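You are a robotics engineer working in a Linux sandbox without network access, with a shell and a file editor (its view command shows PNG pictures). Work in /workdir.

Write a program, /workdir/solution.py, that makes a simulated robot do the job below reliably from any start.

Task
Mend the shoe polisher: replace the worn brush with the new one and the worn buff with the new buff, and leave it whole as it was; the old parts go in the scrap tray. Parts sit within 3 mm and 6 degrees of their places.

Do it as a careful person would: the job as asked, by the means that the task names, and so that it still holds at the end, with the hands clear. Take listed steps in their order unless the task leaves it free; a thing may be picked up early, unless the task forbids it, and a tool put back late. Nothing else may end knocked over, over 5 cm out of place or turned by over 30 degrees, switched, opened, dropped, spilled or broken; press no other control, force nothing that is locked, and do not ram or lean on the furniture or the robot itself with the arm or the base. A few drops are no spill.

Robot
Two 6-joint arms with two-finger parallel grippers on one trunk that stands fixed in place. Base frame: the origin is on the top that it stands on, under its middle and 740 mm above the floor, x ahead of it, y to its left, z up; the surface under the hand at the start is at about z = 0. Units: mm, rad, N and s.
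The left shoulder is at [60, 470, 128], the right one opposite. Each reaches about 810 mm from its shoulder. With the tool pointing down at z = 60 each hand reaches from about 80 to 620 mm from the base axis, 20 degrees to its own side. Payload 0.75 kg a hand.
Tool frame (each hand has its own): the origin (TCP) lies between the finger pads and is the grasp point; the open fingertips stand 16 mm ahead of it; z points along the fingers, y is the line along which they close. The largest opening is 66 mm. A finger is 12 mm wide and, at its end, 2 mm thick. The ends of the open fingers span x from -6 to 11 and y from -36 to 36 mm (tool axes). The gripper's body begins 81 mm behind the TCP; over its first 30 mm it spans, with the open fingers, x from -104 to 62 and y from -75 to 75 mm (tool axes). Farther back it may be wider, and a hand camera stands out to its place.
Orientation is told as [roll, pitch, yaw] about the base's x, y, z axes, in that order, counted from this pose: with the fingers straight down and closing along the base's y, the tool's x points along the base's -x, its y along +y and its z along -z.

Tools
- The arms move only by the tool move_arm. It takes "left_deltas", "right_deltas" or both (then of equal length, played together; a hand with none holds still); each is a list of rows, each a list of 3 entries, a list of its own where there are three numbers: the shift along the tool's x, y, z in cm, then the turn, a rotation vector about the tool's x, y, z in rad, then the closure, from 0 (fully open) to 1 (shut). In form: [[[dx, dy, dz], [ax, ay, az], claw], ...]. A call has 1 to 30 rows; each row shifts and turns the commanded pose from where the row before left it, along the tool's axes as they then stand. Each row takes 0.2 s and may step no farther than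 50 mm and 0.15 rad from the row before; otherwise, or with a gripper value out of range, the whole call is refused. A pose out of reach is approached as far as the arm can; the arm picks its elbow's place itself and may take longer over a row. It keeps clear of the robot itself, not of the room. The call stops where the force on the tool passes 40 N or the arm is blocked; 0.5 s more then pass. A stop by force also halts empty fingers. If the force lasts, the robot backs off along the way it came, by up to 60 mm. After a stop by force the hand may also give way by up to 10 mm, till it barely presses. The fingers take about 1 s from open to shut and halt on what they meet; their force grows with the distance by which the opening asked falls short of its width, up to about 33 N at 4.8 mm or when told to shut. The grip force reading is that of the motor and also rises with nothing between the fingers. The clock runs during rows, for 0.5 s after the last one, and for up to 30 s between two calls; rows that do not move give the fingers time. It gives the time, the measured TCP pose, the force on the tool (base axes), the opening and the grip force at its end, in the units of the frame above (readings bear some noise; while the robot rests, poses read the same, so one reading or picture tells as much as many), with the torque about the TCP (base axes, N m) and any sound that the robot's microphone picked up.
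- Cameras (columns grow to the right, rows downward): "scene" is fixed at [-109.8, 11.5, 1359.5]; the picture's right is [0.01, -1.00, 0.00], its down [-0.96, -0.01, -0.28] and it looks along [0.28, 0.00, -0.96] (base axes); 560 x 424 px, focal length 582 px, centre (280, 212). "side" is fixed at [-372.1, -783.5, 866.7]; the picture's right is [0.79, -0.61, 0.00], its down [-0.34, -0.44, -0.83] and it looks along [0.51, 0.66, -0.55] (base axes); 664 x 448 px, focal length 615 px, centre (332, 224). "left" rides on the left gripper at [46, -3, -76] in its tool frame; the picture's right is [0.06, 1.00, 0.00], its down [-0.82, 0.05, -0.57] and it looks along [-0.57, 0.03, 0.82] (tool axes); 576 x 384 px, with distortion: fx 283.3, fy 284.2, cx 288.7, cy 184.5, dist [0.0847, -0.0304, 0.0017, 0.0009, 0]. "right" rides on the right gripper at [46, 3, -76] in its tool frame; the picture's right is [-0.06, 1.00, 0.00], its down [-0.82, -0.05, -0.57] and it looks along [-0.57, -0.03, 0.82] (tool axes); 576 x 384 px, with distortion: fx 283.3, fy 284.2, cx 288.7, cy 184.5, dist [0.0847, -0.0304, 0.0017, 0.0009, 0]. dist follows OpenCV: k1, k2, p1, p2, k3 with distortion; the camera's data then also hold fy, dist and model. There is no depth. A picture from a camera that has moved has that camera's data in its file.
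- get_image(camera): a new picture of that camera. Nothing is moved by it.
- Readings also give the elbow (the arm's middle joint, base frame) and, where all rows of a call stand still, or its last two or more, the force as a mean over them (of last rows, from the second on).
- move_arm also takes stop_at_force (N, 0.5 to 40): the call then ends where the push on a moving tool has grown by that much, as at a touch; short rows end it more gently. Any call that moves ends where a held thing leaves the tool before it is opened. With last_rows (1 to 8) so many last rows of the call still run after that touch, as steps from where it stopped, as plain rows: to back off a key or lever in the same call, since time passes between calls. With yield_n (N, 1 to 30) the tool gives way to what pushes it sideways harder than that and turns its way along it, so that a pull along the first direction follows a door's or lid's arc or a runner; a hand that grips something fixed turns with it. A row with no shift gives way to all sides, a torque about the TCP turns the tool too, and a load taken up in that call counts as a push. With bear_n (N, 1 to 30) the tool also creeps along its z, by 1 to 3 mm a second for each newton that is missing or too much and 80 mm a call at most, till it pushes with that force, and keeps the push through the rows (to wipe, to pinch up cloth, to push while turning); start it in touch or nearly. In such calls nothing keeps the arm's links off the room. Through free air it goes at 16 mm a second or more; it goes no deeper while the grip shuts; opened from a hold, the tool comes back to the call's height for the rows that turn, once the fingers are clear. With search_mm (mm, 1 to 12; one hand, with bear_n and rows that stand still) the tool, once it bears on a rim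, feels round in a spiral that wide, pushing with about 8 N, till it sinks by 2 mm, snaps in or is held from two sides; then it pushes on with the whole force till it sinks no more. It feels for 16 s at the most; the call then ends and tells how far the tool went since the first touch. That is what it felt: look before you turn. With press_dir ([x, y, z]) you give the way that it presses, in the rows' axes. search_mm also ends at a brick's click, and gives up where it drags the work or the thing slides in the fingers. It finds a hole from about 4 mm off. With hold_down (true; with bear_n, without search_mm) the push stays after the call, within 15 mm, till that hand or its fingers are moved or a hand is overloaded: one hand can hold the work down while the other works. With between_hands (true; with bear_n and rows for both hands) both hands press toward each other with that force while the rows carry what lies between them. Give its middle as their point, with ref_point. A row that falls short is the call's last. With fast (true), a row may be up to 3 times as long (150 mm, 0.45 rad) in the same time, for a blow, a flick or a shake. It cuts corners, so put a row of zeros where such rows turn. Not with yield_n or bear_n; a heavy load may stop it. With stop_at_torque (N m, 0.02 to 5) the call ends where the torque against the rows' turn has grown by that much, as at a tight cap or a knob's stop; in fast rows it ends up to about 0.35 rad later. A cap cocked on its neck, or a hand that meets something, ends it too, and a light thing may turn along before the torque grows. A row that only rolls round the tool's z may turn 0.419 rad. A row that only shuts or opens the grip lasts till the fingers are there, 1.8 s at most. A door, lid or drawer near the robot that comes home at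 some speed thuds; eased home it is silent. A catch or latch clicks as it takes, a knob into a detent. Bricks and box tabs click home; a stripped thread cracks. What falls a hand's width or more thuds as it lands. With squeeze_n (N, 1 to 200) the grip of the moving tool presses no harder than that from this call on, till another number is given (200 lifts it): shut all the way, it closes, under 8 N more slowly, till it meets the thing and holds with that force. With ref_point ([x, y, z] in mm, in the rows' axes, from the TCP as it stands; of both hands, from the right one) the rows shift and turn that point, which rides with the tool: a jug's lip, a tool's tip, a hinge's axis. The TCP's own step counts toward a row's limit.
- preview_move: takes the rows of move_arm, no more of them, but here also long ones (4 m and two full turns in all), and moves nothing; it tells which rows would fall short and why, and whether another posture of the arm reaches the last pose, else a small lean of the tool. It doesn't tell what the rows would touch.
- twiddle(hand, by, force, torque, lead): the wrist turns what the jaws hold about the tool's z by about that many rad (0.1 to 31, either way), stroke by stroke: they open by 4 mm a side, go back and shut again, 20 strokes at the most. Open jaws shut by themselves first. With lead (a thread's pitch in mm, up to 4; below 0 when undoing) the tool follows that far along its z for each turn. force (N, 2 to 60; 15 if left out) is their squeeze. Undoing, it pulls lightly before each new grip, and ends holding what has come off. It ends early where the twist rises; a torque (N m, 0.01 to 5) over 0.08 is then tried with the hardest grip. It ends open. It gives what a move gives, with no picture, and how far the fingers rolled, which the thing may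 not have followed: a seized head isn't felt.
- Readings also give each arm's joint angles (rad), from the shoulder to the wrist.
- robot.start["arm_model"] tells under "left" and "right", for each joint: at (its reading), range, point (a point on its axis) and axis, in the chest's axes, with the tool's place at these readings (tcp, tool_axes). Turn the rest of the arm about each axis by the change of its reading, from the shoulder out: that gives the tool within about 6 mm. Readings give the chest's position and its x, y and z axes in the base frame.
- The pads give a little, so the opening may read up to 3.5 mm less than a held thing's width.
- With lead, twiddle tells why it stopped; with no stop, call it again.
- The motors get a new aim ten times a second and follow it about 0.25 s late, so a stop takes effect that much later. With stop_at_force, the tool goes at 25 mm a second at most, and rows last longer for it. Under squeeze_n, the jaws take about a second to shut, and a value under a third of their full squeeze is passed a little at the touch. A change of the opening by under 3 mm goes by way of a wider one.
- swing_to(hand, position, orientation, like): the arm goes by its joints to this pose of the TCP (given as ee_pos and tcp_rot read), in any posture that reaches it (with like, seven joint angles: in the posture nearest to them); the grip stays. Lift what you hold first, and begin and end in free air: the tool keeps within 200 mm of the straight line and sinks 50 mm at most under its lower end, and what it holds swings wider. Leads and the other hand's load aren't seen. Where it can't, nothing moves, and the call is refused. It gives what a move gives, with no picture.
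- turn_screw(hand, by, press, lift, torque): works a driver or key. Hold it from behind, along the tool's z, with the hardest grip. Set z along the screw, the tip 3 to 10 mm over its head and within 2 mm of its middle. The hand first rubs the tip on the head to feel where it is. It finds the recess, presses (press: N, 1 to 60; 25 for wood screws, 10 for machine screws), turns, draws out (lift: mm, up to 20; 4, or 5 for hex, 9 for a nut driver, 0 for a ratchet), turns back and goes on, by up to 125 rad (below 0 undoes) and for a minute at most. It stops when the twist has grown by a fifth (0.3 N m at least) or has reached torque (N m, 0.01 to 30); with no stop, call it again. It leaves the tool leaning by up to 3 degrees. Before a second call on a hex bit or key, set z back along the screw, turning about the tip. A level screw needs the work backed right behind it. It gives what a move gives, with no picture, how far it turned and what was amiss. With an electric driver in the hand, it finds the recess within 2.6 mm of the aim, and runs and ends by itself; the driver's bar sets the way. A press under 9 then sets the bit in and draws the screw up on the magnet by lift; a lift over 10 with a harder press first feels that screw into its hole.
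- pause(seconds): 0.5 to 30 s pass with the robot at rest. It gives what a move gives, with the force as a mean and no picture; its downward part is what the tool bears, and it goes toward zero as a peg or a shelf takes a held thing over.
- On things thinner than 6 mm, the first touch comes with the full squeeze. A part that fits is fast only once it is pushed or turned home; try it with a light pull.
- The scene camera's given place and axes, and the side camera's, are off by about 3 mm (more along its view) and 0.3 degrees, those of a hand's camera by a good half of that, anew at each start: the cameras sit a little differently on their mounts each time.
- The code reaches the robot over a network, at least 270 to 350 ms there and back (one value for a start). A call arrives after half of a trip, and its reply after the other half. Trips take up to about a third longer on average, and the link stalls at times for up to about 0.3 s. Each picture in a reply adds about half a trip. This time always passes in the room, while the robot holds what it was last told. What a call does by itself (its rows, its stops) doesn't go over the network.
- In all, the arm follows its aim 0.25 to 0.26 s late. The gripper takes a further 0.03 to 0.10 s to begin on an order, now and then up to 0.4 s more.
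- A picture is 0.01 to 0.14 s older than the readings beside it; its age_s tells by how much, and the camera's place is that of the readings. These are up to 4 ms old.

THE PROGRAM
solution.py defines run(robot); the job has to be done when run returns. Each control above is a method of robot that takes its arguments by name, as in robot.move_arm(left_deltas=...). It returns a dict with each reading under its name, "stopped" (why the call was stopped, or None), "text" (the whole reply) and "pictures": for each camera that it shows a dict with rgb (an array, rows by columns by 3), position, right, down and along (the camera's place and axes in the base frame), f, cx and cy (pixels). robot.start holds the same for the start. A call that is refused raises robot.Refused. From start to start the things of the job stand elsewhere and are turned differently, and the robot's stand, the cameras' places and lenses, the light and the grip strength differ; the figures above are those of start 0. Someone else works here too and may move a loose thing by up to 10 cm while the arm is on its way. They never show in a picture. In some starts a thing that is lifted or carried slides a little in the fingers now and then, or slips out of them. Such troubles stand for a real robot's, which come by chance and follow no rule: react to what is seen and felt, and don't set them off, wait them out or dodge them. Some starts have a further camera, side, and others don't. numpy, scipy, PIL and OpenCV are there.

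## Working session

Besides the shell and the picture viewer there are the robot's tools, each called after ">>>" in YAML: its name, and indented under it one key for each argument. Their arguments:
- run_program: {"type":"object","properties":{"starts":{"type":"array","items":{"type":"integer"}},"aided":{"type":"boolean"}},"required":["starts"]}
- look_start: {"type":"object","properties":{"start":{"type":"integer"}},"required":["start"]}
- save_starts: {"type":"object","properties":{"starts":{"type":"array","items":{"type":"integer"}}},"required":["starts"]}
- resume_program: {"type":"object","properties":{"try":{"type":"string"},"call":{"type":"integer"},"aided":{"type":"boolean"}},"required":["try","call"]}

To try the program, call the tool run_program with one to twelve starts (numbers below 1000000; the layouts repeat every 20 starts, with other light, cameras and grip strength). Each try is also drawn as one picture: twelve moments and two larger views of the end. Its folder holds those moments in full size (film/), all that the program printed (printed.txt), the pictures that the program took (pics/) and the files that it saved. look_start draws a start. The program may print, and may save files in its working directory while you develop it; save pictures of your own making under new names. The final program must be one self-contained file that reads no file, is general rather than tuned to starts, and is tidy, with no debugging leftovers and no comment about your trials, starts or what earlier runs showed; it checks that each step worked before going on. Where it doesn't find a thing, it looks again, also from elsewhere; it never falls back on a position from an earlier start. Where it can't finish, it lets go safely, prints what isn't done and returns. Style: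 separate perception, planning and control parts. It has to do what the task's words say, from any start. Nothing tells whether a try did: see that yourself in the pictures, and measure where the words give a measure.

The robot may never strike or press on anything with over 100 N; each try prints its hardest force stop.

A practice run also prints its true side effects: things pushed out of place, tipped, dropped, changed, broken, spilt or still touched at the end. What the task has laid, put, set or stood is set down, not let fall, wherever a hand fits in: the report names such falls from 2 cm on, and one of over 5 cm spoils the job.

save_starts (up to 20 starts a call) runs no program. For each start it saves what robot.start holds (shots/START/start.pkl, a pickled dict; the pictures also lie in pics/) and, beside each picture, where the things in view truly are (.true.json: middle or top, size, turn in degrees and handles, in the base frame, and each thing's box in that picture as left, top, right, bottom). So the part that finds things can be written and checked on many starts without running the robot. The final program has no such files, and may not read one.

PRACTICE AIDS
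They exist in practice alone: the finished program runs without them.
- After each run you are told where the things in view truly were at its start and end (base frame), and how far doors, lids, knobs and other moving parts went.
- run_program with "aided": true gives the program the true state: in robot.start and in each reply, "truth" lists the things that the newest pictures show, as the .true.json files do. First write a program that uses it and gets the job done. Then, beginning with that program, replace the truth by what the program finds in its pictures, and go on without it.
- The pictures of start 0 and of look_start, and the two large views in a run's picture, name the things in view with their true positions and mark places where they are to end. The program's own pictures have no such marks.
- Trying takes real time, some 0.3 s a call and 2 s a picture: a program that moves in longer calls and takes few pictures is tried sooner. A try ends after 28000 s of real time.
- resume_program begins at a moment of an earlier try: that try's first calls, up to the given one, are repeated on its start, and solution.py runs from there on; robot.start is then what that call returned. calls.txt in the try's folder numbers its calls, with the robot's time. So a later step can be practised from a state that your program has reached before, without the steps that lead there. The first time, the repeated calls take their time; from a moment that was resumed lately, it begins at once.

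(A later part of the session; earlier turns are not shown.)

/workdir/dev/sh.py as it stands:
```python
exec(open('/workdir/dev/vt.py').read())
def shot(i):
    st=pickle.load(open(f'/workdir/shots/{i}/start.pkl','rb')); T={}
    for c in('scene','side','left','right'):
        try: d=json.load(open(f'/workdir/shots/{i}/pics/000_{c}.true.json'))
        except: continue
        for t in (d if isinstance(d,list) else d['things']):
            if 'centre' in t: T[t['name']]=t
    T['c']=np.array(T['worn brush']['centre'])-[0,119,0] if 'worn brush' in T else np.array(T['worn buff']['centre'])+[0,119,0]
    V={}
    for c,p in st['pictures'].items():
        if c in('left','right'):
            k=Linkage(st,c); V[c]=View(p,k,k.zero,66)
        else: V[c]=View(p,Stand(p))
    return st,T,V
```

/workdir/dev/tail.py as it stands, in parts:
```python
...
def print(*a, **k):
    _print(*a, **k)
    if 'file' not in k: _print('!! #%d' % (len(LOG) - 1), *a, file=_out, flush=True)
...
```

```bash
cd /workdir && ls runs/015_start0 runs/015_start2 && python3 dev/brief.py 015 2 10 18 11 | cut -c1-220 | head -150; cat dev/moves.py dev/replay.py dev/fits.py
```

```text
runs/015_start0:
calls.txt
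film
film.png
fits.pkl
log.pkl
pics
printed.txt
solution.py
trace.txt

runs/015_start2:
calls.txt
film
film.png
fits.pkl
log.pkl
pics
printed.txt
solution.py
trace.txt
== 015_start2
#83 scrap worn brush
    set_down P[ 411.7 -123.8   61. ] a[  0.  69. -72.] gap 6.6 q [0.9 0.8 1.  0.7 0.8 0.5]
#108 mount new brush
    #132 l lim None F [0.2, 1.1, 1.5] w 33.6 ['the left tool went since the first touch: [-1.0, -50.2, 1.2]', 'stopped in row 1 (left hand): it sank and bears again, or is held from two sides']
#137 mount brush spacer
    pushed False [ 0.4  0.5 11.2] play [ 4. 10.  8.  2.  3.  3.] bias [-12.  22. -11.  17.   7. -18.]
    pushed False [-1.8  1.  13.2] play [5. 9. 8. 2. 2. 6.] bias [-10.  24. -10.  25.   8. -25.]
#172 mount brush cap
    hand #185 fit 0.73 L164 P[241.6 165.5  91.6] a[ 2. 99. 15.] d[-2.2  0.9 -1.4] 7.8deg
#237 scrap worn buff
    set_down P[409.2  89.7  69.7] a[ -0. -68. -73.] gap 15.7 q [0.8 0.7 1.2 0.8 0.8 0.4]
    rest #262 fit 0.12 L276 P[413.   45.4  22. ] a[  0.   0. 100.] d[  2.8 -11.6  -0. ] 0.1deg
    #262 seek worn buff
    strays #264 fit 0.88 L52 P[322.2  90.8  54. ] a[-99.  10.  -0.] fit 0.69 L132 P[ 499.1 -123.    54. ] a[  7. 100.  -1.] fit 0.61 L173 P[356.8  51.8  58. ] a[100.   2.   1.]
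    rest #266 fit 0.31 L186 P[320.6 109.8  54. ] a[-97.  26.  -1.] d[ 0.  18.7  3.5] 9.0deg
    confirm False P[322.2  90.8  54. ] a[-99.  10.  -0.]
    rest #268 fit 0.33 L360 P[ 493.2 -122.4   54. ] a[  7. 100.  -1.] d[ 0.  -6.   0.2] 0.2deg
    confirm False P[ 499.1 -123.    54. ] a[  7. 100.  -1.]
    rest #270 fit 0.45 L358 P[356.8  53.7  58. ] a[100.   1.   1.] d[-0.1 -1.9  0. ] 0.3deg
    confirm True P[356.8  51.8  58. ] a[100.   2.   1.]
    !! #270 Trying again: the worn buff is not in the tray.
#270 scrap worn buff
    rest #273 fit 0.00 L0 P[356.8  53.7  58. ] a[100.   1.   1.] d[0. 0. 0.] 0.0deg
    #273 seek worn buff
    strays #275 fit 0.60 L182 P[421.4  86.5  57.6] a[81. 58.  2.] fit 0.57 L187 P[420.8  88.   58.1] a[70. 72. -1.] fit 0.57 L117 P[390.5 132.4  54. ] a[-92.  39.  -0.]
    rest #277 fit 0.45 L437 P[421.   88.6  57.9] a[69. 72. -1.] d[ 0.3 -2.   0.8] 10.8deg
    confirm True P[421.4  86.5  57.6] a[81. 58.  2.]
    !! #277 Trying again: no pose was found that the arm can take.
#277 scrap worn buff
    !! #278 Trying again: no pose was found that the arm can take.
#278 scrap worn buff
    !! #279 Trying again: no pose was found that the arm can take.
#279 scrap worn buff
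    !! #280 Trying again: no pose was found that the arm can take.
#280 scrap worn buff
    !! #281 Trying again: no pose was found that the arm can take.
    !! #281 Not done: replacing the buff, because the worn buff could not be handled.
== 015_start10
    !! #4 Not done: replacing the brush and replacing the buff, because the arm was held up on its way.
== 015_start11
#77 scrap worn brush
    set_down P[333.4 114.5  60.2] a[  9.  68. -73.] gap 6.2 q [ 0.5  0.2  2.1  1.2  0.8 -0.4]
    rest #94 fit 0.73 L265 P[336.7 127.2  22.3] a[  0.   1. 100.] d[  1.8 -17.4   0.3] 0.5deg
#164 make_way new buff
    way [  0. -28.   0.]
    way [  0. -28.   0.]
#218 scrap worn buff
    set_down P[306.1  21.5  58.8] a[ 18. -66. -73.] gap 4.6 q [ 0.8  0.4  1.7  1.   0.8 -0.1]
    rest #238 fit 0.81 L267 P[308.5  10.2  22.1] a[  0.  -0. 100.] d[-5.6 18.2  0.1] 0.2deg
#282 mount buff cap
    hand #295 fit 0.74 L166 P[ 181.3 -165.4   92.4] a[  1. -99.  13.] d[-1.9 -0.4  1. ] 6.6deg
    #303 r lim 30 F [1.1, 0.5, -0.5] w 26.2 ['heard: snap', 'stops so far: 1, the hardest at 40 N', 'stopped in row 4 (right hand): the force on the tool passed its limit at 40 N (the readings are from after the stop)']
    #304 r lim None F [1.2, -2.7, 1.9] w 26.2 ['heard: pop', 'stops so far: 1, the hardest at 40 N']
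    #305 r lim None F [1.2, 0.0, 0.6] w 48.3 ['stops so far: 1, the hardest at 40 N']
    #306 r lim None F [1.2, 2.7, -2.1] w 48.3 ['stops so far: 1, the hardest at 40 N']
    shaft #307 fit 0.67 L221 P[ 181.1 -142.5   93.9] a[   1. -100.   -1.] d[-0.9 -0.8  3.4] 0.4deg
    !! #307 Trying again: the buff cap is not in its place.
#307 mount buff cap
    #308 r lim None F [0.1, -0.5, 0.9] w 66.0 ['stops so far: 1, the hardest at 40 N']
    #309 r lim None F [0.0, -0.4, 2.3] w 66.0 ['stops so far: 1, the hardest at 40 N']
    shaft #310 fit 0.79 L241 P[ 180.8 -142.5   94.4] a[   1. -100.   -0.] d[-0.4 -0.5  3.5] 0.4deg
    #311 r lim None F [0.7, 0.2, 1.1] w 48.1 ['stops so far: 1, the hardest at 40 N']
    #312 r lim None F [0.2, 3.8, 0.4] w 48.1 ['stops so far: 1, the hardest at 40 N']
    #313 r lim 15 F [-0.1, -0.8, 1.6] w 48.1 ['stops so far: 1, the hardest at 40 N']
    #314 r lim None F [-2.9, -2.3, 0.7] w 48.1 ['stops so far: 1, the hardest at 40 N']
    #315 r lim None F [1.3, 0.2, -2.8] w 48.1 ['stops so far: 1, the hardest at 40 N']
    #316 r lim None F [1.1, -0.2, -2.5] w 48.1 ['stops so far: 1, the hardest at 40 N']
    #317 r lim None F [-1.3, -1.5, 0.5] w 48.1 ['stops so far: 1, the hardest at 40 N']
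    #318 r lim None F [-2.5, -2.3, 0.5] w 27.8 ['stops so far: 1, the hardest at 40 N']
    #319 r lim 30 F [1.8, 3.4, 0.1] w 27.8 ['stops so far: 1, the hardest at 40 N']
    #321 r lim None F [-1.0, -2.8, 0.1] w 27.8 ['stops so far: 1, the hardest at 40 N']
    #322 r lim None F [-0.7, -2.3, 0.1] w 27.8 ['stops so far: 1, the hardest at 40 N']
    #323 r lim None F [2.8, 2.8, -0.7] w 27.8 ['stops so far: 1, the hardest at 40 N']
    #324 r lim None F [2.6, 3.9, 0.0] w 27.8 ['stops so far: 1, the hardest at 40 N']
    #325 r lim 12 F [-1.7, -3.0, 0.7] w 27.8 ['stops so far: 1, the hardest at 40 N']
    #326 r lim 30 F [-3.5, -12.6, 7.2] w 27.8 ['heard: snap', 'stops so far: 1, the hardest at 40 N']
    #327 r lim None F [-0.8, -6.6, 4.7] w 27.8 ['stops so far: 1, the hardest at 40 N']
    #328 r lim None F [0.2, -2.4, -0.2] w 47.8 ['stops so far: 1, the hardest at 40 N']
    #329 r lim None F [-1.3, 0.1, -2.2] w 47.8 ['stops so far: 1, the hardest at 40 N']
    #331 r lim None F [0.7, 0.0, -2.5] w 47.8 ['stops so far: 1, the hardest at 40 N']
    #332 l lim None F [0.3, 1.6, 1.8] w 47.8 ['stops so far: 1, the hardest at 40 N']
    #333 r lim None F [0.1, 0.2, 1.6] w 47.8 ['stops so far: 1, the hardest at 40 N']
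== 015_start18
    polisher #40 fit 0.66 L6153 P[236.5 -76.3  95.6] a[ -0. 100.   0.] d[ 0.6  2.1 -9.1] 0.0deg
#42 make_way new brush
    way [ 0. 28.  0.]
    figure brown #46 fit 0.46 L6592 P[260.1 144.4  62.5] a[ -5. 100.   0.] [ 2.4 -0.4  0. ]
    way [ 0. 28.  0.]
#81 park brush spacer
    closed #92 brush spacer w 41.2 miss [-3.4  0.4 -1.5] q [ 1.1  0.1  2.   0.4  0.6 -0.9]
#101 make_way new brush
    way [0. 4. 0.]
    figure brown #105 fit 0.51 L6642 P[258.8 172.1  62.1] a[ -1. 100.   0.] [-0.3  0.1  0. ]
#113 scrap worn brush
    rest #140 fit 0.77 L265 P[408.5 -15.1  22.1] a[  0.   1. 100.] d[ -1.5 -10.7   0.1] 0.3deg
#140 mount new brush
    figure brown #145 fit 0.51 L6607 P[259.  171.3  62.1] a[ -1. 100.   0.] [ 0.2 -1.1  0. ]
    #159 l lim None F [3.3, 8.4, 2.5] w 33.6 ['the left tool went since the first touch: [-1.1, -0.5, 0.7]']
#164 mount brush spacer
    !! #166 Trying again: the arm was held up on its way.
#274 mount new buff
    #293 r lim None F [-0.7, 0.1, -1.0] w 33.6 ['the right tool went since the first touch: [0.3, 49.6, 0.6]', 'stopped in row 1 (right hand): it sank and bears again, or is held from two sides']
#320 mount buff cap
    pushed False [-0.8 -0.8  9.6] play [8. 8. 9. 6. 5. 7.] bias [ -4.  17. -14.  -2.  -7.  -7.]
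# moves.py RUN a b : commanded against achieved (readings)
exec(open('/workdir/dev/vt.py').read())
L=pickle.load(open(f'/workdir/runs/{sys.argv[1]}/log.pkl','rb')); a,b=map(int,sys.argv[2:4]); last=L[0][2]
K={n:Linkage(last,n) for n in('left','right')}
for i,(n,kw,r) in enumerate(L):
    if n=='move_arm':
        s='left' if 'left_deltas' in kw else 'right'
        if a<=i<=b:
            p0=tool_reading(last,s); p=p0
            for d,w,c in kw[s+'_deltas']: p=Pose(p.p+p.R@np.array(d)*10,p.R@turn(w))
            p1=tool_reading(r,s); q0,q1=(K[s].solve(t,np.array(x[s+'_joint angles'])[K[s].moving]) for t,x in((p0,last),(p1,r))); qc=K[s].solve(p,q1)
            print(i,s[0],len(kw[s+'_deltas']),'cmd',(p.p-p0.p).round(1),'got',(p1.p-p0.p).round(1),'dq cmd',((qc-q0)*1e3).round().astype(int),'got',((q1-q0)*1e3).round().astype(int),'F',r[s+'_contact_force'],'w',r[s+'_grip_width'],'STOP' if r['stopped'] else '')
        last=r
exec(open('/workdir/dev/vt.py').read())
class Stop(BaseException): pass
class Replay:
    Refused=type('Refused',(Exception,),{})
    def __init__(s,run,upto=None):
        s.L=pickle.load(open(f'/workdir/runs/{run}/log.pkl','rb')); s.start=s.L[0][2]; s.i=0; s.upto=upto or len(s.L)-1
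    def __getattr__(s,n):
        def f(**kw):
            if s.i>=s.upto: raise Stop()
            s.i+=1; m,k,r=s.L[s.i]
            if m!=n: print('diverged at',s.i,m,n); raise Stop()
            return r
        return f
def replay(run,upto=None):
    r=Replay(run,upto); job=Job(r)
    try: job.do()
    except Stop: pass
    except (Failure,Mishap) as e: print('ended',e)
    return job,r
# fits.py RUN call call ... [-s size] : zoomed overlays of the traced fits
import sys,pickle,numpy as np
from PIL import Image,ImageDraw
a=sys.argv[1:]; size=170; cols=4; sc=2.4
if '-s' in a: i=a.index('-s'); size=int(a[i+1]); sc=410/size; del a[i:i+2]
run=a[0]; L=pickle.load(open(f'/workdir/runs/{run}/log.pkl','rb')); F=pickle.load(open(f'/workdir/runs/{run}/fits.pkl','rb')); ims=[]
for c in map(int,a[1:]):
    n,kw,r=L[c]; rgb=r['pictures'][kw['camera']]['rgb']; fs=[f for f in F if f[1]==c]
    u,v=(fs[-1][4] if fs else (288,192)); x0,y0=int(u-size/2),int(v-size/2)
    im=Image.fromarray((255*(rgb/255)**0.7).astype('uint8')).crop((x0,y0,x0+size,y0+size)).resize((int(size*sc),)*2,Image.BICUBIC); d=ImageDraw.Draw(im)
    for k,f in enumerate(fs[-3:]):
        for p in f[3]: d.point(((p[0]+.5-x0)*sc,(p[1]+.5-y0)*sc),fill=[(0,255,255),(255,0,255),(255,255,0)][k])
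    d.text((2,2),'#%d '%c+' '.join('%s %.2f'%(f[0],f[2]) for f in fs[-3:]),fill=(255,255,255)); ims.append(im)
W=ims[0].width; m=Image.new('RGB',(W*min(cols,len(ims)),W*((len(ims)+cols-1)//cols)))
for k,i in enumerate(ims): m.paste(i,((k%cols)*W,(k//cols)*W))
m.save('/workdir/v/a.png')
```

View /workdir/start0/pics/000_side.png

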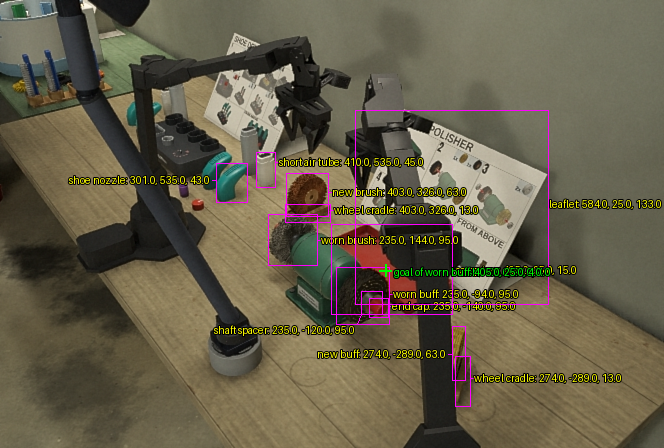

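View /workdir/runs/015_start2/film.png

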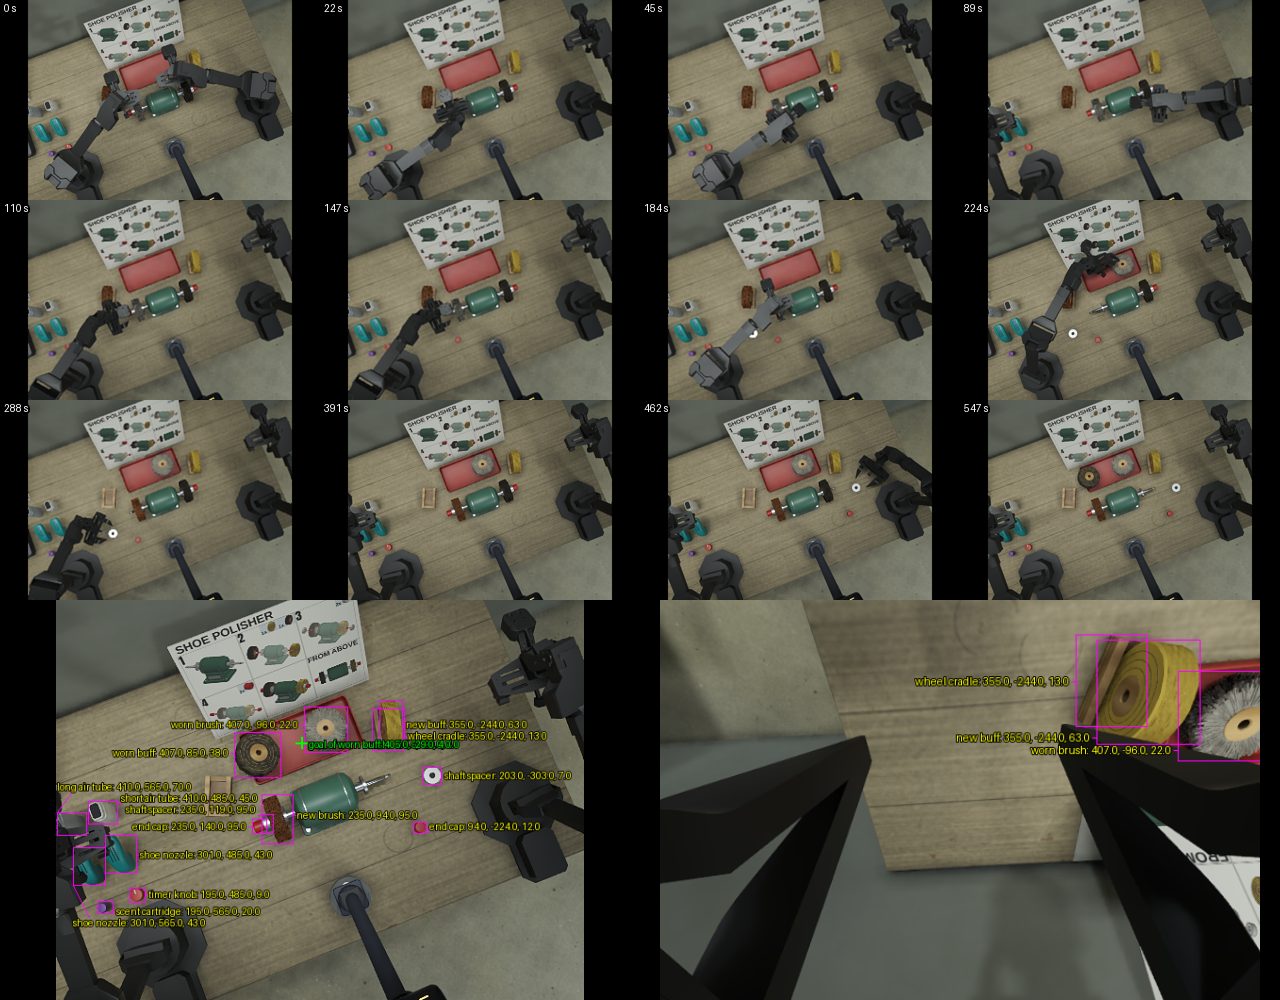

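```bash
cd /workdir && cat runs/015_start0/trace.txt | cut -c1-200 | head -150; cat dev/mock.py | head -80; cat dev/vt.py
```

```text
    figure green #3 fit 0.88 L19220 P[231.1  20.2  95. ] a[ -1. 100.   0.] [10.1  1.   0. ]
    figure green #3 fit 0.21 L22913 P[307.8 589.5  95. ] a[  5. 100.   0.] [27.5 76.5  0. ]
    figure green #3 fit 0.21 L19845 P[587. 170.  95.] a[98. 18.  0.] [-52.5   3.5   0. ]
    survey 445 [1, 9, 9] [ 0.  1.  0.  4. -0.  0.] [ -5.  -3.   1.  10.  -6.  -7.  16.  10. -12. -83.   6.  -4.   1.  -1.  -2.  -1.   1.   0.] [ 4.  1. -0.  5. -4. -3. -6.  6. -0. 35. 23. -4. -0. -0. 
    survey 445 [1, 9, 9] [ 0.  1.  0.  4. -0.  0.] [ -5.  -3.   1.  10.  -6.  -7.  16.  10. -12. -83.   6.  -4.   1.  -1.  -2.  -1.   1.   0.] [ 4.  1. -0.  5. -4. -3. -6.  6. -0. 35. 23. -4. -0. -0. 
    polisher #40 fit 0.68 L6040 P[233.2  26.9  95.2] a[ -0. 100.   0.] d[0.2 2.2 6.6] 0.3deg
    figure red #3 fit 0.98 L40066 P[405.9  26.9  15. ] a[  0. 100.   0.] [0.8 6.  0. ]
    figure brown #3 fit 0.87 L5689 P[399.5 326.7  62.5] a[ -8. 100.   0.] [3.2 6.7 0. ]
    figure yellow #3 fit 0.86 L6754 P[ 272.4 -286.3   62.5] a[-53.  85.   0.] [0.2 6.7 0. ]
    rim 0.75
    rim 0.33
#42 make_way new brush
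    way [0. 0. 0.]
#43 park brush cap
    shaft #46 fit 0.76 L239 P[232.6 190.4  95.2] a[ -0. 100.   1.] d[-0.2 -0.2 -0.8] 0.3deg
      #52 l lim 15 F [0.0, 1.5, 1.8] w 47.9 
    closed #54 brush cap w 27.1 miss [-0.9  0.5 -1.6] q [ 0.8 -0.2  2.3  0.7  0.7 -1.2]
      #55 l lim 30 F [2.2, -3.5, 0.3] w 27.1 ['heard: pop']
    hand #57 fit 0.82 L176 P[ 97.  226.8  42.7] a[29.  2. 96.] d[ 0.6 -0.6 -0.7] 2.8deg
      #59 l lim 8 F [-1.4, 0.0, 2.4] w 27.1 
    set_down P[ 98.2 225.7  15.5] a[29.  3. 96.] gap -0.0 q [ 1.9  0.1  2.5 -0.7  1.  -0.6]
    rest #63 fit 0.71 L195 P[ 95.8 225.7  11.4] a[ -1.  -0. 100.] d[-2.9 -0.1 -0.6] 0.4deg
#63 park brush spacer
    shaft #67 fit 0.84 L495 P[232.7 172.2  95.6] a[ -0. 100.   0.] d[ 0.2 -0.1  0.5] 0.2deg
      #70 l lim 15 F [0.4, 0.0, 2.3] w 62.0 
    closed #71 brush spacer w 40.9 miss [-0.5  0.1  1.3] q [ 0.8 -0.2  2.3  0.7  0.7 -1.1]
      #72 l lim 30 F [1.5, -3.6, -0.1] w 40.9 
    hand #74 fit 0.66 L529 P[200.2 305.1  37.9] a[-17. -28.  94.] d[-0.3  0.2 -1.9] 0.3deg
      #76 l lim 8 F [1.0, 0.9, 4.4] w 40.9 
    set_down P[200.6 304.6  13.7] a[-17. -28.  94.] gap 0.1 q [ 0.2 -0.   2.6  0.9  1.   0.6]
    rest #80 fit 0.77 L456 P[200.4 304.7   7.6] a[  0.   1. 100.] d[-0.2  0.5  0.6] 0.5deg
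#80 make_way new brush
    way [0. 0. 0.]
#81 scrap worn brush
      #89 l lim 15 F [1.0, -0.3, 2.0] w 55.1 
    closed #90 worn brush w 33.7 miss [ 0.2 -0.2  0.5] q [1.  0.1 1.8 0.1 1.3 1.1]
      #91 l lim 30 F [2.0, -3.9, -0.2] w 33.7 
      #95 l lim 8 F [0.4, 0.2, -0.3] w 33.7 
    set_down P[406.   77.4  51.2] a[ -0.  59. -81.] gap 0.8 q [ 0.5  0.4  1.9  1.4  0.8 -0.4]
    rest #100 fit 0.76 L271 P[404.3  96.2  22.1] a[ -0.   0. 100.] d[-1.9 -2.7  0.1] 0.2deg
#100 mount new brush
    figure brown #105 fit 0.68 L6505 P[396.4 327.2  62.5] a[ -7. 100.   0.] [-3.1  0.5  0. ]
      #110 l lim 15 F [0.8, 0.6, 1.6] w 54.5 
    closed #113 new brush w 33.7 miss [-1.4  0.6 -1.5] q [0.4 0.1 1.9 0.1 1.2 0.5]
    hand #116 fit 0.71 L128 P[237.4 226.9 101.2] a[ -1. 100.  -1.] d[1.2 4.7 0. ] 0.0deg
      #121 l lim 12 F [1.4, -0.9, 4.0] w 33.7 ['stopped in row 14 (left hand): FORCE']
      #122 l lim None F [0.4, -1.4, -1.8] w 33.7 ['the left tool went since the first touch: [0.4, -49.5, 1.1]', 'stopped in row 1 (left hand): it sank and bears again, or is held from two sides']
      #123 l lim 12 F [2.0, -1.2, 2.7] w 33.7 
    pushed True [-0.1  0.3 -0. ] play [ 6. 10.  9.  3.  2.  4.] bias [-1.  4. -5.  4.  1. -3.]
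#127 mount brush spacer
    rest #130 fit 0.84 L449 P[200.6 304.3   8.5] a[ -0.   1. 100.] d[ 0.2 -0.4  0.9] 0.4deg
      #134 l lim 15 F [0.2, -0.1, 2.7] w 61.4 
    closed #139 brush spacer w 41.2 miss [-1.7 -0.3 -0.1] q [0.6 0.1 2.3 0.4 1.2 0.4]
    hand #142 fit 0.76 L412 P[230.7 207.6  94.9] a[ -0. 100.  -1.] d[-0.  -0.2 -0.6] 0.2deg
      #146 l lim 12 F [-2.7, 4.6, -0.1] w 41.2 
    pushed True [ 1.1  0.1 -0.9] play [7. 4. 8. 2. 1. 2.] bias [ 1.  0. -6. -7. -3.  8.]
    shaft #150 fit 0.87 L457 P[232.9 172.   95.5] a[ -0. 100.  -0.] d[0.2 0.1 0.4] 0.1deg
#150 mount brush cap
    rest #154 fit 0.73 L208 P[ 96.1 225.9  10.8] a[ -1.  -0. 100.] d[ 0.3  0.2 -0.6] 0.3deg
      #157 l lim 15 F [-0.9, -1.2, 1.9] w 47.9 
    closed #162 brush cap w 27.1 miss [-0.5  0.6 -1.2] q [ 1.7  0.1  2.3 -0.4  1.1 -0.7]
    hand #166 fit 0.78 L161 P[231.5 212.8  99.3] a[ -0. 100.  -1.] d[-0.4 -0.5  1.1] 0.3deg
      #168 l lim 12 F [-1.9, 3.1, 0.7] w 27.1 
      #169 l lim 30 F [-8.9, 22.0, 8.5] w 27.1 ['heard: snap']
    pushed True [-0.  -0.1 -1.1] play [7. 7. 8. 6. 2. 7.] bias [-1.  2. -7. -6. -5.  8.]
    shaft #173 fit 0.88 L209 P[233.2 190.7  96.2] a[ -0. 100.   0.] d[ 0.8  0.5 -0.5] 0.2deg
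#175 make_way new buff
    way [0. 0. 0.]
#176 park buff cap
    shaft #179 fit 0.82 L245 P[ 233.6 -136.5   94.9] a[   0. -100.    0.] d[-0.2  0.1 -0.9] 0.3deg
      #182 r lim 15 F [0.4, -0.3, 2.7] w 47.9 
    closed #183 buff cap w 27.1 miss [0.  0.2 1. ] q [ 0.9 -0.1  2.2  0.5  0.6 -1. ]
      #184 r lim 30 F [2.0, 3.3, 0.0] w 27.1 ['heard: pop']
    hand #186 fit 0.84 L173 P[ 123.3 -173.3   44.9] a[25. 15. 96.] d[ 0.6 -0.2 -0.5] 1.9deg
      #188 r lim 8 F [-0.5, 0.0, 5.5] w 27.1 
    set_down P[ 123.6 -173.8   15. ] a[25. 15. 96.] gap -0.5 q [ 1.8  0.   2.5 -1.2  0.7 -0.9]
    rest #192 fit 0.77 L206 P[ 122.7 -174.8   11.3] a[ -1.  -1. 100.] d[-0.8 -1.  -0.7] 0.6deg
#192 park buff spacer
    shaft #195 fit 0.79 L496 P[ 233.5 -117.8   95. ] a[   0. -100.   -0.] d[-0.1  0.1 -0.1] 0.1deg
      #199 r lim 15 F [1.0, -0.7, 1.6] w 62.0 
    closed #204 buff spacer w 40.9 miss [1.5 0.1 0.6] q [ 1.  -0.1  2.2  0.5  0.6 -1. ]
      #205 r lim 30 F [1.6, 3.9, 0.4] w 40.9 
    hand #207 fit 0.68 L559 P[  46.8 -251.4   37.5] a[33. -0. 94.] d[ 0.9 -0.  -0.9] 0.4deg
      #212 r lim 8 F [-1.3, 0.1, 3.2] w 40.9 
    set_down P[  46.1 -250.7   13.2] a[33. -0. 94.] gap -0.4 q [ 2.2  0.1  2.4 -0.7  1.1 -0.5]
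    rest #216 fit 0.80 L459 P[  45.6 -250.9    7. ] a[ -0.  -0. 100.] d[-0.7 -0.2 -0. ] 0.2deg
#216 make_way new buff
    way [0. 0. 0.]
#217 scrap worn buff
      #225 r lim 15 F [1.6, 0.9, 1.7] w 55.1 
    closed #226 worn buff w 33.7 miss [-0.3  0.1  1.9] q [ 1.2  0.2  1.6 -0.   1.3  1.1]
      #227 r lim 30 F [1.0, 4.5, -0.4] w 33.7 
      #231 r lim 8 F [-1.9, -2.1, 5.4] w 33.7 
    set_down P[405.1 -25.3  57.7] a[ -0. -69. -72.] gap 3.3 q [0.7 0.4 1.7 0.9 0.7 0. ]
    rest #236 fit 0.84 L292 P[404.  -47.1  22.2] a[ -0.  -0. 100.] d[-1.7  8.   0.2] 0.3deg
#236 mount new buff
    figure yellow #241 fit 0.72 L6640 P[ 271.6 -288.2   62.5] a[-48.  88.   0.] [-0.8 -1.9  0. ]
      #244 r lim 15 F [0.3, 1.7, 2.7] w 54.5 
    closed #246 new buff w 33.7 miss [-0.6 -1.2  0.8] q [ 0.7 -0.2  2.2 -0.   1.1  0.2]
    hand #249 fit 0.64 L130 P[ 235.2 -170.9   96. ] a[   1. -100.    0.] d[ 0.5 -2.  -0. ] 0.2deg
      #253 r lim 12 F [-2.6, -7.3, 0.4] w 33.7 
    pushed True [0.8 0.5 0.5] play [ 5.  9. 10.  3.  2.  3.] bias [ -7.  12. -14.   4.   7.  -2.]
#257 mount buff spacer
    rest #261 fit 0.89 L464 P[  45.5 -250.9    7.6] a[  0.  -0. 100.] d[-0.1 -0.1  0.6] 0.3deg
      #266 r lim 15 F [-0.1, 0.5, 1.8] w 61.7 
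    closed #268 buff spacer w 41.2 miss [ 0.9 -0.9  0.4] q [ 2.   0.1  2.4 -0.4  1.1 -0.5]
    hand #272 fit 0.69 L423 P[ 238.  -154.2   98.7] a[   0. -100.    0.] d[-1.1 -0.7 -0.4] 1.7deg
      #277 r lim 12 F [-3.4, -7.1, 1.3] w 41.2 
    pushed True [-0.4 -0.1 -1. ] play [5. 6. 9. 3. 2. 4.] bias [ 2.  4. -6. -2. -8. 15.]
    shaft #281 fit 0.81 L437 P[ 233.7 -117.5   95. ] a[   1. -100.   -1.] d[-0.1 -0.  -0.5] 0.8deg
#281 mount buff cap
    rest #284 fit 0.85 L207 P[ 122.7 -174.8   10.8] a[ -1.   0. 100.] d[-0.1  0.  -0.4] 0.4deg
      #287 r lim 15 F [-0.1, 1.3, 1.5] w 47.9 
    closed #288 buff cap w 27.1 miss [0.3 0.1 0.9] q [ 1.7  0.1  2.3 -0.7  0.9 -0.9]
    hand #291 fit 0.76 L167 P[ 239.7 -159.7   99.1] a[  -1. -100.   -3.] d[-0.7 -0.4  0.6] 0.5deg
      #296 r lim 12 F [-2.5, -2.6, 0.9] w 27.1 
      #297 r lim 30 F [-5.5, -10.3, 3.7] w 27.1 ['heard: snap']
    pushed True [-0.  -0.3 -1.4] play [5. 7. 9. 5. 5. 6.] bias [ 0.  6. -7. -4. -6. 13.]
    shaft #301 fit 0.87 L216 P[ 233.6 -136.3   95.2] a[   0. -100.    0.] d[ 0.1  0.1 -1.2] 0.3deg
real 701
# kinematic mock: planning on all layouts with perfect perception
exec(open('/workdir/dev/sh.py').read())
class Mock:
    Refused=type('Refused',(Exception,),{})
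    def __init__(s,st):
        s.start=st; s.k={n:Linkage(st,n) for n in('left','right')}; s.q={n:s.k[n].zero.copy() for n in s.k}; s.w={n:66. for n in s.k}
        s.cmd={n:s.k[n].unfold(s.q[n])[0] for n in s.k}; s.job=None; s.rows=0; s.calls=0; s.path=[]
    def move_arm(s,left_deltas=None,right_deltas=None,**kw):
        n='left' if left_deltas else 'right'; s.calls+=1
        for d,a,c in left_deltas or right_deltas:
            p=s.cmd[n]; s.cmd[n]=Pose(p.p+p.R@np.array(d)*10,p.R@turn(a)); s.q[n]=s.k[n].solve(s.cmd[n],s.q[n]); s.rows+=1
            s.path.append((n,s.q[n].copy()))
        w=66*(1-c)
        if c==1:
            part=min(s.job.room.parts,key=lambda t:np.linalg.norm(t.pose.p-s.cmd[n].p)-(0 if t is not s.job.hands[n=='right'].arm.held else 999)-(43 if t.kind is WHEEL else 0)+(99 if t.kind is WHEEL and abs(t.pose.local(s.cmd[n].p)[2])>10 else 0)); w=part.kind.width-1
        s.w[n]=w; r={'stopped':None,'heard':'snap'}
        for m in s.k:
            t=s.k[m].unfold(s.q[m])[0]; q=np.zeros(7); q[s.k[m].moving]=s.q[m]
            r.update({m+'_ee_pos':t.p,m+'_tcp_rot':Rotation.from_matrix(t.R@TOOL_DOWN).as_euler('xyz'),m+'_joint angles':q,m+'_grip_width':s.w[m]})
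        return r
Arm.look=lambda s:None
Job.keep_up=lambda s:None
Job.look_from=lambda s,n:s.overview
Repair.sight=lambda s,part,view:part.pose
Job.check_hold=lambda s,*a:True
Repair.watch_hold=lambda s:True
Arm._learn=lambda s,*a:None
def setup(i,edit=None):
    st,T,V=shot(i); r=Mock(st); job=Job(r); r.job=job; room=job.room
    for h in job.hands: h.arm.play*=0
    job.overview=V['scene']
    room.polisher=Pose(T['c'],frame([0,1,0]))
    tr=T.get('scrap tray',{'centre':T['c']*[1,1,0]+[170,0,15],'yaw':-90}); room.tray=Pose(tr['centre'],frame(heading(np.radians(tr['yaw']))))
    new={n:Part('new '+n,WHEEL,None,WHEEL_FIGURES[c]) for n,c in(('brush','brown'),('buff','yellow'))}
    for p in new.values(): place_in_cradle(p,Pose(T[p.name]['centre'],frame(heading(np.radians(T[p.name]['yaw']+90)))))
    if edit: edit(room,new)
    job.set_up_ends(['brush','buff'],new)
    c=T['c']; room.note_clutter(np.array([[c[0]+253+0.54*z,c[1]+y,z] for z in range(20,266,20) for y in range(-190,191,20)]))
    for h in job.hands: job.rest(h)
    job.is_bare=lambda pts: bool(np.all(pts[:,1]<c[1]+470) and np.all(pts[:,0]<c[0]+240))
    return job,r
notes=[]
_sd=Hand.set_down
def sd(s,floor):
    tool=s.arm.pose
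    notes.append('%s@%d,%d a%s q%s'%(s.arm.held.name.split()[-1][:3],tool.p[0],tool.p[1],(tool.axis[:2]*10).round().astype(int),s.arm.joints[3:].round(1))); return _sd(s,floor)
Hand.set_down=sd
if __name__=='__main__':
  for i in (map(int,sys.argv[1:]) if sys.argv[1:] else range(20)):
    t=time.time(); job,r=setup(i); notes.clear(); print('layout',i,job.room.polisher.p[:2],[e.new.pose.p[:2].round() for e in job.ends],'survey',[len(h.plan.survey_poses(e.pose)) for h,e in zip(job.hands,job.ends)])
    try:
        for e in job.ends: Repair(job,e).do()
    except (Failure,Mishap) as e: print('  FAILED',e)
    print('  ',r.calls,'calls',r.rows,'rows %.0fs'%(time.time()-t),' | '.join(notes),flush=True)
import sys,pickle,glob,os,json,time
sys.path.insert(0,'/workdir/dev')
for f in sorted(glob.glob('/workdir/src/*.py')): exec(compile(open(f).read(),f,'exec'))
np.set_printoptions(precision=2,suppress=True,linewidth=200)
from PIL import Image,ImageDraw
def views(run,cams=('left','right'),car=None):
    L=pickle.load(open(f'/workdir/runs/{run}/log.pkl','rb')); out=[]; last=None; st=L[0][2]
    car=car or {**{n:Linkage(st,n) for n in('left','right')},**{n:Stand(st['pictures'][n]) for n in('scene','side') if n in st['pictures']}}
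    for n,kw,r in L:
        if 'time' in r and 'left_ee_pos' in r: last=r
        if n=='get_image' and kw['camera'] in cams:
            c=kw['camera']; p=r['pictures'][c]
            v=View(p,car[c],np.array(last[c+'_joint angles'])[car[c].moving],last[c+'_grip_width']) if c in('left','right') else View(p,car[c])
            v.reading=last; v.truth=r.get('truth'); v.cam=c; v.tag=r.get('tag',''); out.append(v)
    return out
def draw(view,items=(),crop=None,scale=1,text='',cover=False,gamma=1.0):
    a=255*(view.rgb/255)**gamma
    if cover: a[...,2]+=60*view.covered
    im=Image.fromarray(np.clip(a,0,255).astype('uint8'))
    if crop is None: crop=(0,0,im.width,im.height)
    im=im.crop(crop); im=im.resize((int(im.width*scale),int(im.height*scale)),Image.BICUBIC); d=ImageDraw.Draw(im)
    for k,px in enumerate(items):
        for u,v in px: 
            x,y=(u+.5-crop[0])*scale,(v+.5-crop[1])*scale; d.point((x,y),fill=[(0,255,255),(255,0,255),(255,255,0),(0,0,255)][k%4])
    d.text((2,2),text,fill=(255,255,255)); return im
def sheet(ims,cols,out='/workdir/v/a.png'):
    W=max(i.width for i in ims);H=max(i.height for i in ims); m=Image.new('RGB',(W*cols,H*((len(ims)+cols-1)//cols)))
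    for k,i in enumerate(ims): m.paste(i,((k%cols)*W,(k//cols)*H))
    m.save(out)
```

```bash
cd /workdir && python3 - <<'E'
import pickle
L=pickle.load(open('runs/015_start0/log.pkl','rb'))
for i in (55,121,122,123): print(i,L[i][2]['text'],'\n')
E
python3 dev/moves.py 015_start0 44 80
```

```text
55 time: 126.3
left_ee_pos: [237.9, 213.5, 113.2]
left_tcp_rot: [-0.063, -0.579, -1.457]
left_contact_force: [2.2, -3.5, 0.3]
left_moment: [0.02, -0.02, 0.01]
left_grip_width: 27.1
left_gripper_force: 32.6
left_joint angles: [0.689, -0.286, 0.0, 2.389, 0.663, 0.759, -1.213]
left_elbow: [39.2, 487.9, 433.0]
right_ee_pos: [291.2, -440.4, 319.5]
right_tcp_rot: [-0.029, -0.038, 0.005]
right_contact_force: [1.4, -0.2, 0.4]
right_moment: [0.02, 0.0, 0.06]
right_grip_width: 66.0
right_gripper_force: 0.1
right_joint angles: [0.157, -0.391, 0.0, 1.655, -0.037, 1.847, 0.141]
right_elbow: [0.9, -479.0, 428.0]
left joints allow a turn about the tool's z of: [1.745, -4.189]
chest position: [0.0, -0.2, 128.0]
chest axes: [[1.0, 0.0, 0.0], [0.0, 1.0, 0.0], [0.0, 0.0, 1.0]]
heard: pop 

121 time: 260.6
left_ee_pos: [225.8, 195.0, 139.5]
left_tcp_rot: [-0.044, 0.079, 0.063]
left_contact_force: [1.4, -0.9, 4.0]
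left_moment: [0.08, 0.12, 0.03]
left_grip_width: 33.7
left_gripper_force: 32.7
left_joint angles: [0.972, -0.079, 0.0, 1.965, 0.094, 1.258, 1.005]
left_elbow: [79.8, 439.9, 432.0]
right_ee_pos: [164.6, -3.5, 282.3]
right_tcp_rot: [-0.052, -0.677, 1.384]
right_contact_force: [-0.1, 0.7, -0.3]
right_moment: [0.09, 0.0, -0.08]
right_grip_width: 66.0
right_gripper_force: 0.0
right_joint angles: [1.368, -0.021, 0.0, 1.564, -0.052, 0.923, 0.017]
right_elbow: [71.0, -418.1, 429.1]
left joints allow a turn about the tool's z of: [4.014, -1.92]
chest position: [0.0, -0.2, 128.0]
chest axes: [[1.0, 0.0, 0.0], [0.0, 1.0, 0.0], [0.0, 0.0, 1.0]]
stopped in row 14 (left hand): the force on the tool changed by as much as was asked; the commanded pose now lies on the row's line, as far along as the tool got 

122 time: 269.7
left_ee_pos: [227.1, 146.5, 141.3]
left_tcp_rot: [-0.033, 0.073, 0.049]
left_contact_force: [0.4, -1.4, -1.8]
left_mean force: [-3.35, 8.8, 0.17]
left_moment: [-0.02, -0.02, 0.03]
left_grip_width: 33.7
left_gripper_force: 33.3
left_joint angles: [1.049, 0.058, 0.0, 1.796, 0.086, 1.293, 1.075]
left_elbow: [98.0, 404.0, 423.9]
right_ee_pos: [164.6, -3.6, 282.4]
right_tcp_rot: [-0.052, -0.677, 1.384]
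right_contact_force: [0.5, 0.1, 0.1]
right_mean force: [-0.32, 0.01, -0.28]
right_moment: [0.05, 0.0, -0.02]
right_grip_width: 66.0
right_gripper_force: 0.0
right_joint angles: [1.368, -0.021, 0.0, 1.564, -0.052, 0.923, 0.017]
right_elbow: [71.0, -418.1, 429.1]
left joints allow a turn about the tool's z of: [4.014, -1.92]
the left tool went since the first touch: [0.4, -49.5, 1.1]
chest position: [0.0, -0.2, 128.0]
chest axes: [[1.0, 0.0, 0.0], [0.0, 1.0, 0.0], [0.0, 0.0, 1.0]]
stopped in row 1 (left hand): it sank and bears again, or is held from two sides; the commanded pose is now the measured one 

123 time: 271.0
left_ee_pos: [227.0, 146.8, 141.0]
left_tcp_rot: [-0.044, 0.077, 0.056]
left_contact_force: [2.0, -1.2, 2.7]
left_moment: [0.13, -0.02, -0.16]
left_grip_width: 33.7
left_gripper_force: 32.7
left_joint angles: [1.045, 0.051, 0.0, 1.805, 0.093, 1.283, 1.077]
left_elbow: [98.0, 405.2, 424.9]
right_ee_pos: [164.6, -3.5, 282.4]
right_tcp_rot: [-0.052, -0.677, 1.384]
right_contact_force: [-1.1, -0.6, -0.6]
right_moment: [0.04, 0.02, -0.08]
right_grip_width: 66.0
right_gripper_force: 0.1
right_joint angles: [1.368, -0.021, 0.0, 1.564, -0.052, 0.925, 0.017]
right_elbow: [71.0, -418.1, 429.1]
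left joints allow a turn about the tool's z of: [4.014, -1.92]
chest position: [0.0, -0.2, 128.0]
chest axes: [[1.0, 0.0, 0.0], [0.0, 1.0, 0.0], [0.0, 0.0, 1.0]] 

44 l 1 cmd [0. 0. 0.] got [0. 0. 0.] dq cmd [0 0 0 0 0 0] got [0 0 0 0 0 0] F [0.3, 0.0, 0.3] w 66.0 
45 l 17 cmd [ -56.1 -231.6 -169.8] got [ -50.5 -228.7 -166.5] dq cmd [  587    41   663   606  -991 -1279] got [  573    41   647   586  -977 -1272] F [0.4, 0.6, 1.8] w 66.0 
47 l 1 cmd [0. 0. 0.] got [-0.7 -0.7 -1.7] dq cmd [0 0 0 0 0 0] got [  7  -2   8   0 -16   4] F [1.2, -1.1, 0.8] w 47.9 
48 l 1 cmd [3.5 6.3 1. ] got [ 0.6  2.6 -1.4] dq cmd [-18 -18  10 -11  -5  23] got [-7 -4  7 -2 -2  7] F [3.1, -2.5, 1.3] w 47.9 
49 l 1 cmd [ 4.1 -2.6  1.8] got [1.7 1.2 0. ] dq cmd [ -3  14 -18   0   4   3] got [-7  0  0  1  1  3] F [-3.4, 1.0, -0.5] w 47.9 
50 l 1 cmd [-4.7 -3.7  0.7] got [-1.8 -2.   0.9] dq cmd [19  1 -3 -1  3  1] got [11  3 -8 -9  7 14] F [-1.7, 2.3, -1.7] w 47.9 
51 l 1 cmd [ 1.7  4.6 -0.9] got [0.7 0.3 0.5] dq cmd [-17 -15  19  11 -13 -13] got [ -6  -4   6  13  -6 -16] F [3.0, -3.2, 1.3] w 47.9 
52 l 9 cmd [ -1.9 -22.5 -43.3] got [  1.5 -20.7 -40.9] dq cmd [  82  132   36   55 -164  -37] got [  70  124   39   60 -168  -41] F [0.0, 1.5, 1.8] w 47.9 
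53 l 1 cmd [6.5 0.1 9.5] got [0.8 0.2 1.6] dq cmd [-14 -13 -20 -12  14  14] got [ -2   0  -8 -11  11  12] F [-0.6, 0.8, -3.4] w 47.9 
54 l 1 cmd [0. 0. 0.] got [0.3 0.  1.4] dq cmd [0 0 0 0 0 0] got [ 0 -3 -2 -3  3  3] F [-0.9, -0.5, 0.5] w 27.1 
55 l 5 cmd [-2.7 23.7 -2.6] got [-0.3 20.1  1.9] dq cmd [-67 -52  56  12  38 -67] got [-62 -54  44  11  33 -56] F [2.2, -3.5, 0.3] w 27.1 
56 l 25 cmd [-150.1   28.3  -71. ] got [-146.7   29.5  -69.1] dq cmd [ 1252   277    46 -1312   359   503] got [ 1244   266    52 -1320   361   513] F [-0.3, -0.8, 2.3] w 27.1 
58 l 1 cmd [  0.6   0.  -14.5] got [  0.4  -1.1 -14.5] dq cmd [  0  49  14 -22 -46  48] got [  2  57   8 -25 -40  45] F [0.9, 0.4, 1.4] w 27.1 
59 l 7 cmd [  3.1   1.2 -12.4] got [  1.7   0.1 -11.6] dq cmd [-13  39  13 -19 -42  45] got [ -7  37  11 -19 -41  47] F [-1.4, 0.0, 2.4] w 27.1 
60 l 1 cmd [-0.2 -1.1  0.8] got [ 0.5  0.1 -0.2] dq cmd [ 0  0 -4  0  4  0] got [-2  0  1 -1 -1  0] F [-0.3, 1.0, 0.9] w 27.1 
61 l 1 cmd [0. 0. 0.] got [0.4 0.1 0. ] dq cmd [0 0 0 0 0 0] got [-1  1  0 -1  1  2] F [0.5, 0.5, 0.2] w 48.2 
62 l 3 cmd [-33.5  -3.3  47.1] got [-27.9   0.7  41.9] dq cmd [ 111 -119  -93  115  190  -86] got [  96 -106  -79  112  184  -83] F [0.9, 0.0, -2.1] w 48.2 
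64 l 1 cmd [0. 0. 0.] got [-1.  -0.2  1.9] dq cmd [0 0 0 0 0 0] got [ 3 -9  0  1  2 -1] F [1.1, -1.9, -1.9] w 66.0 
65 l 30 cmd [172.4 -41.3 139.3] got [166.9 -44.2 139.6] dq cmd [-1315  -339  -221  1132  -209  -316] got [-1303  -341  -217  1146  -207  -318] F [1.3, -1.5, 1.5] w 66.0 
66 l 2 cmd [ -1.1  -1.9 -49.5] got [  0.1  -0.2 -46.5] dq cmd [  15   55  126   60 -161 -101] got [   9   46  122   53 -153  -91] F [0.9, 0.9, 1.2] w 66.0 
68 l 1 cmd [0. 0. 0.] got [-0.6 -0.2 -1.6] dq cmd [0 0 0 0 0 0] got [ 3  1  5  2 -6 -6] F [-1.8, 0.6, 1.8] w 62.0 
69 l 1 cmd [ 9.3  4.  -1.4] got [ 4.9  4.2 -4.6] dq cmd [-23  13 -12 -19   4  12] got [-16  12   0 -13   3   9] F [-2.6, 2.2, -1.3] w 62.0 
70 l 9 cmd [ -4.2 -21.1 -43.6] got [  2.1 -21.6 -38.9] dq cmd [  80  121   46   62 -169  -46] got [  66  121   31   59 -162  -43] F [0.4, 0.0, 2.3] w 62.0 
71 l 1 cmd [0. 0. 0.] got [-0.5 -1.1 -0.5] dq cmd [0 0 0 0 0 0] got [ 5  2  0 -1 -5  1] F [-0.8, 2.2, 3.3] w 40.9 
72 l 7 cmd [ 0.9 34.8  3.2] got [ 0.  33.6  0.2] dq cmd [-109  -91   78   28   53 -109] got [-104  -76   72   25   59 -110] F [1.5, -3.6, -0.1] w 40.9 
73 l 25 cmd [-24.9  91.6 -57.9] got [-24.4  90.9 -54.5] dq cmd [-492  178  174  167  332 1992] got [-496  165  176  175  339 1985] F [1.4, -0.8, 1.9] w 40.9 
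75 l 1 cmd [  0.2   0.3 -12.7] got [  0.9   0.  -13. ] dq cmd [  1  46  13  22 -42 -46] got [  1  42  17  30 -50 -45] F [1.3, 1.3, 1.9] w 40.9 
76 l 7 cmd [ -0.2   0.5 -13.2] got [  0.2   0.2 -12. ] dq cmd [  1  54   8  22 -37 -53] got [  1  50   6  21 -34 -49] F [1.0, 0.9, 4.4] w 40.9 
77 l 1 cmd [ 0.5 -0.2  1.1] got [ 0.  -0.3  0. ] dq cmd [ 0 -5  0  0  1  5] got [0 1 1 4 0 0] F [0.0, -0.1, 0.3] w 40.9 
78 l 1 cmd [0. 0. 0.] got [-0.4  0.4 -0.2] dq cmd [0 0 0 0 0 0] got [ 1  0  0 -4  0  8] F [-0.4, -0.5, 0.7] w 62.0 
79 l 3 cmd [19.7 25.9 49.5] got [14.4 24.3 44.7] dq cmd [-134 -137  -98 -146  212  112] got [-122 -125  -86 -145  204  105] F [-0.4, -0.2, -3.1] w 62.0 
```

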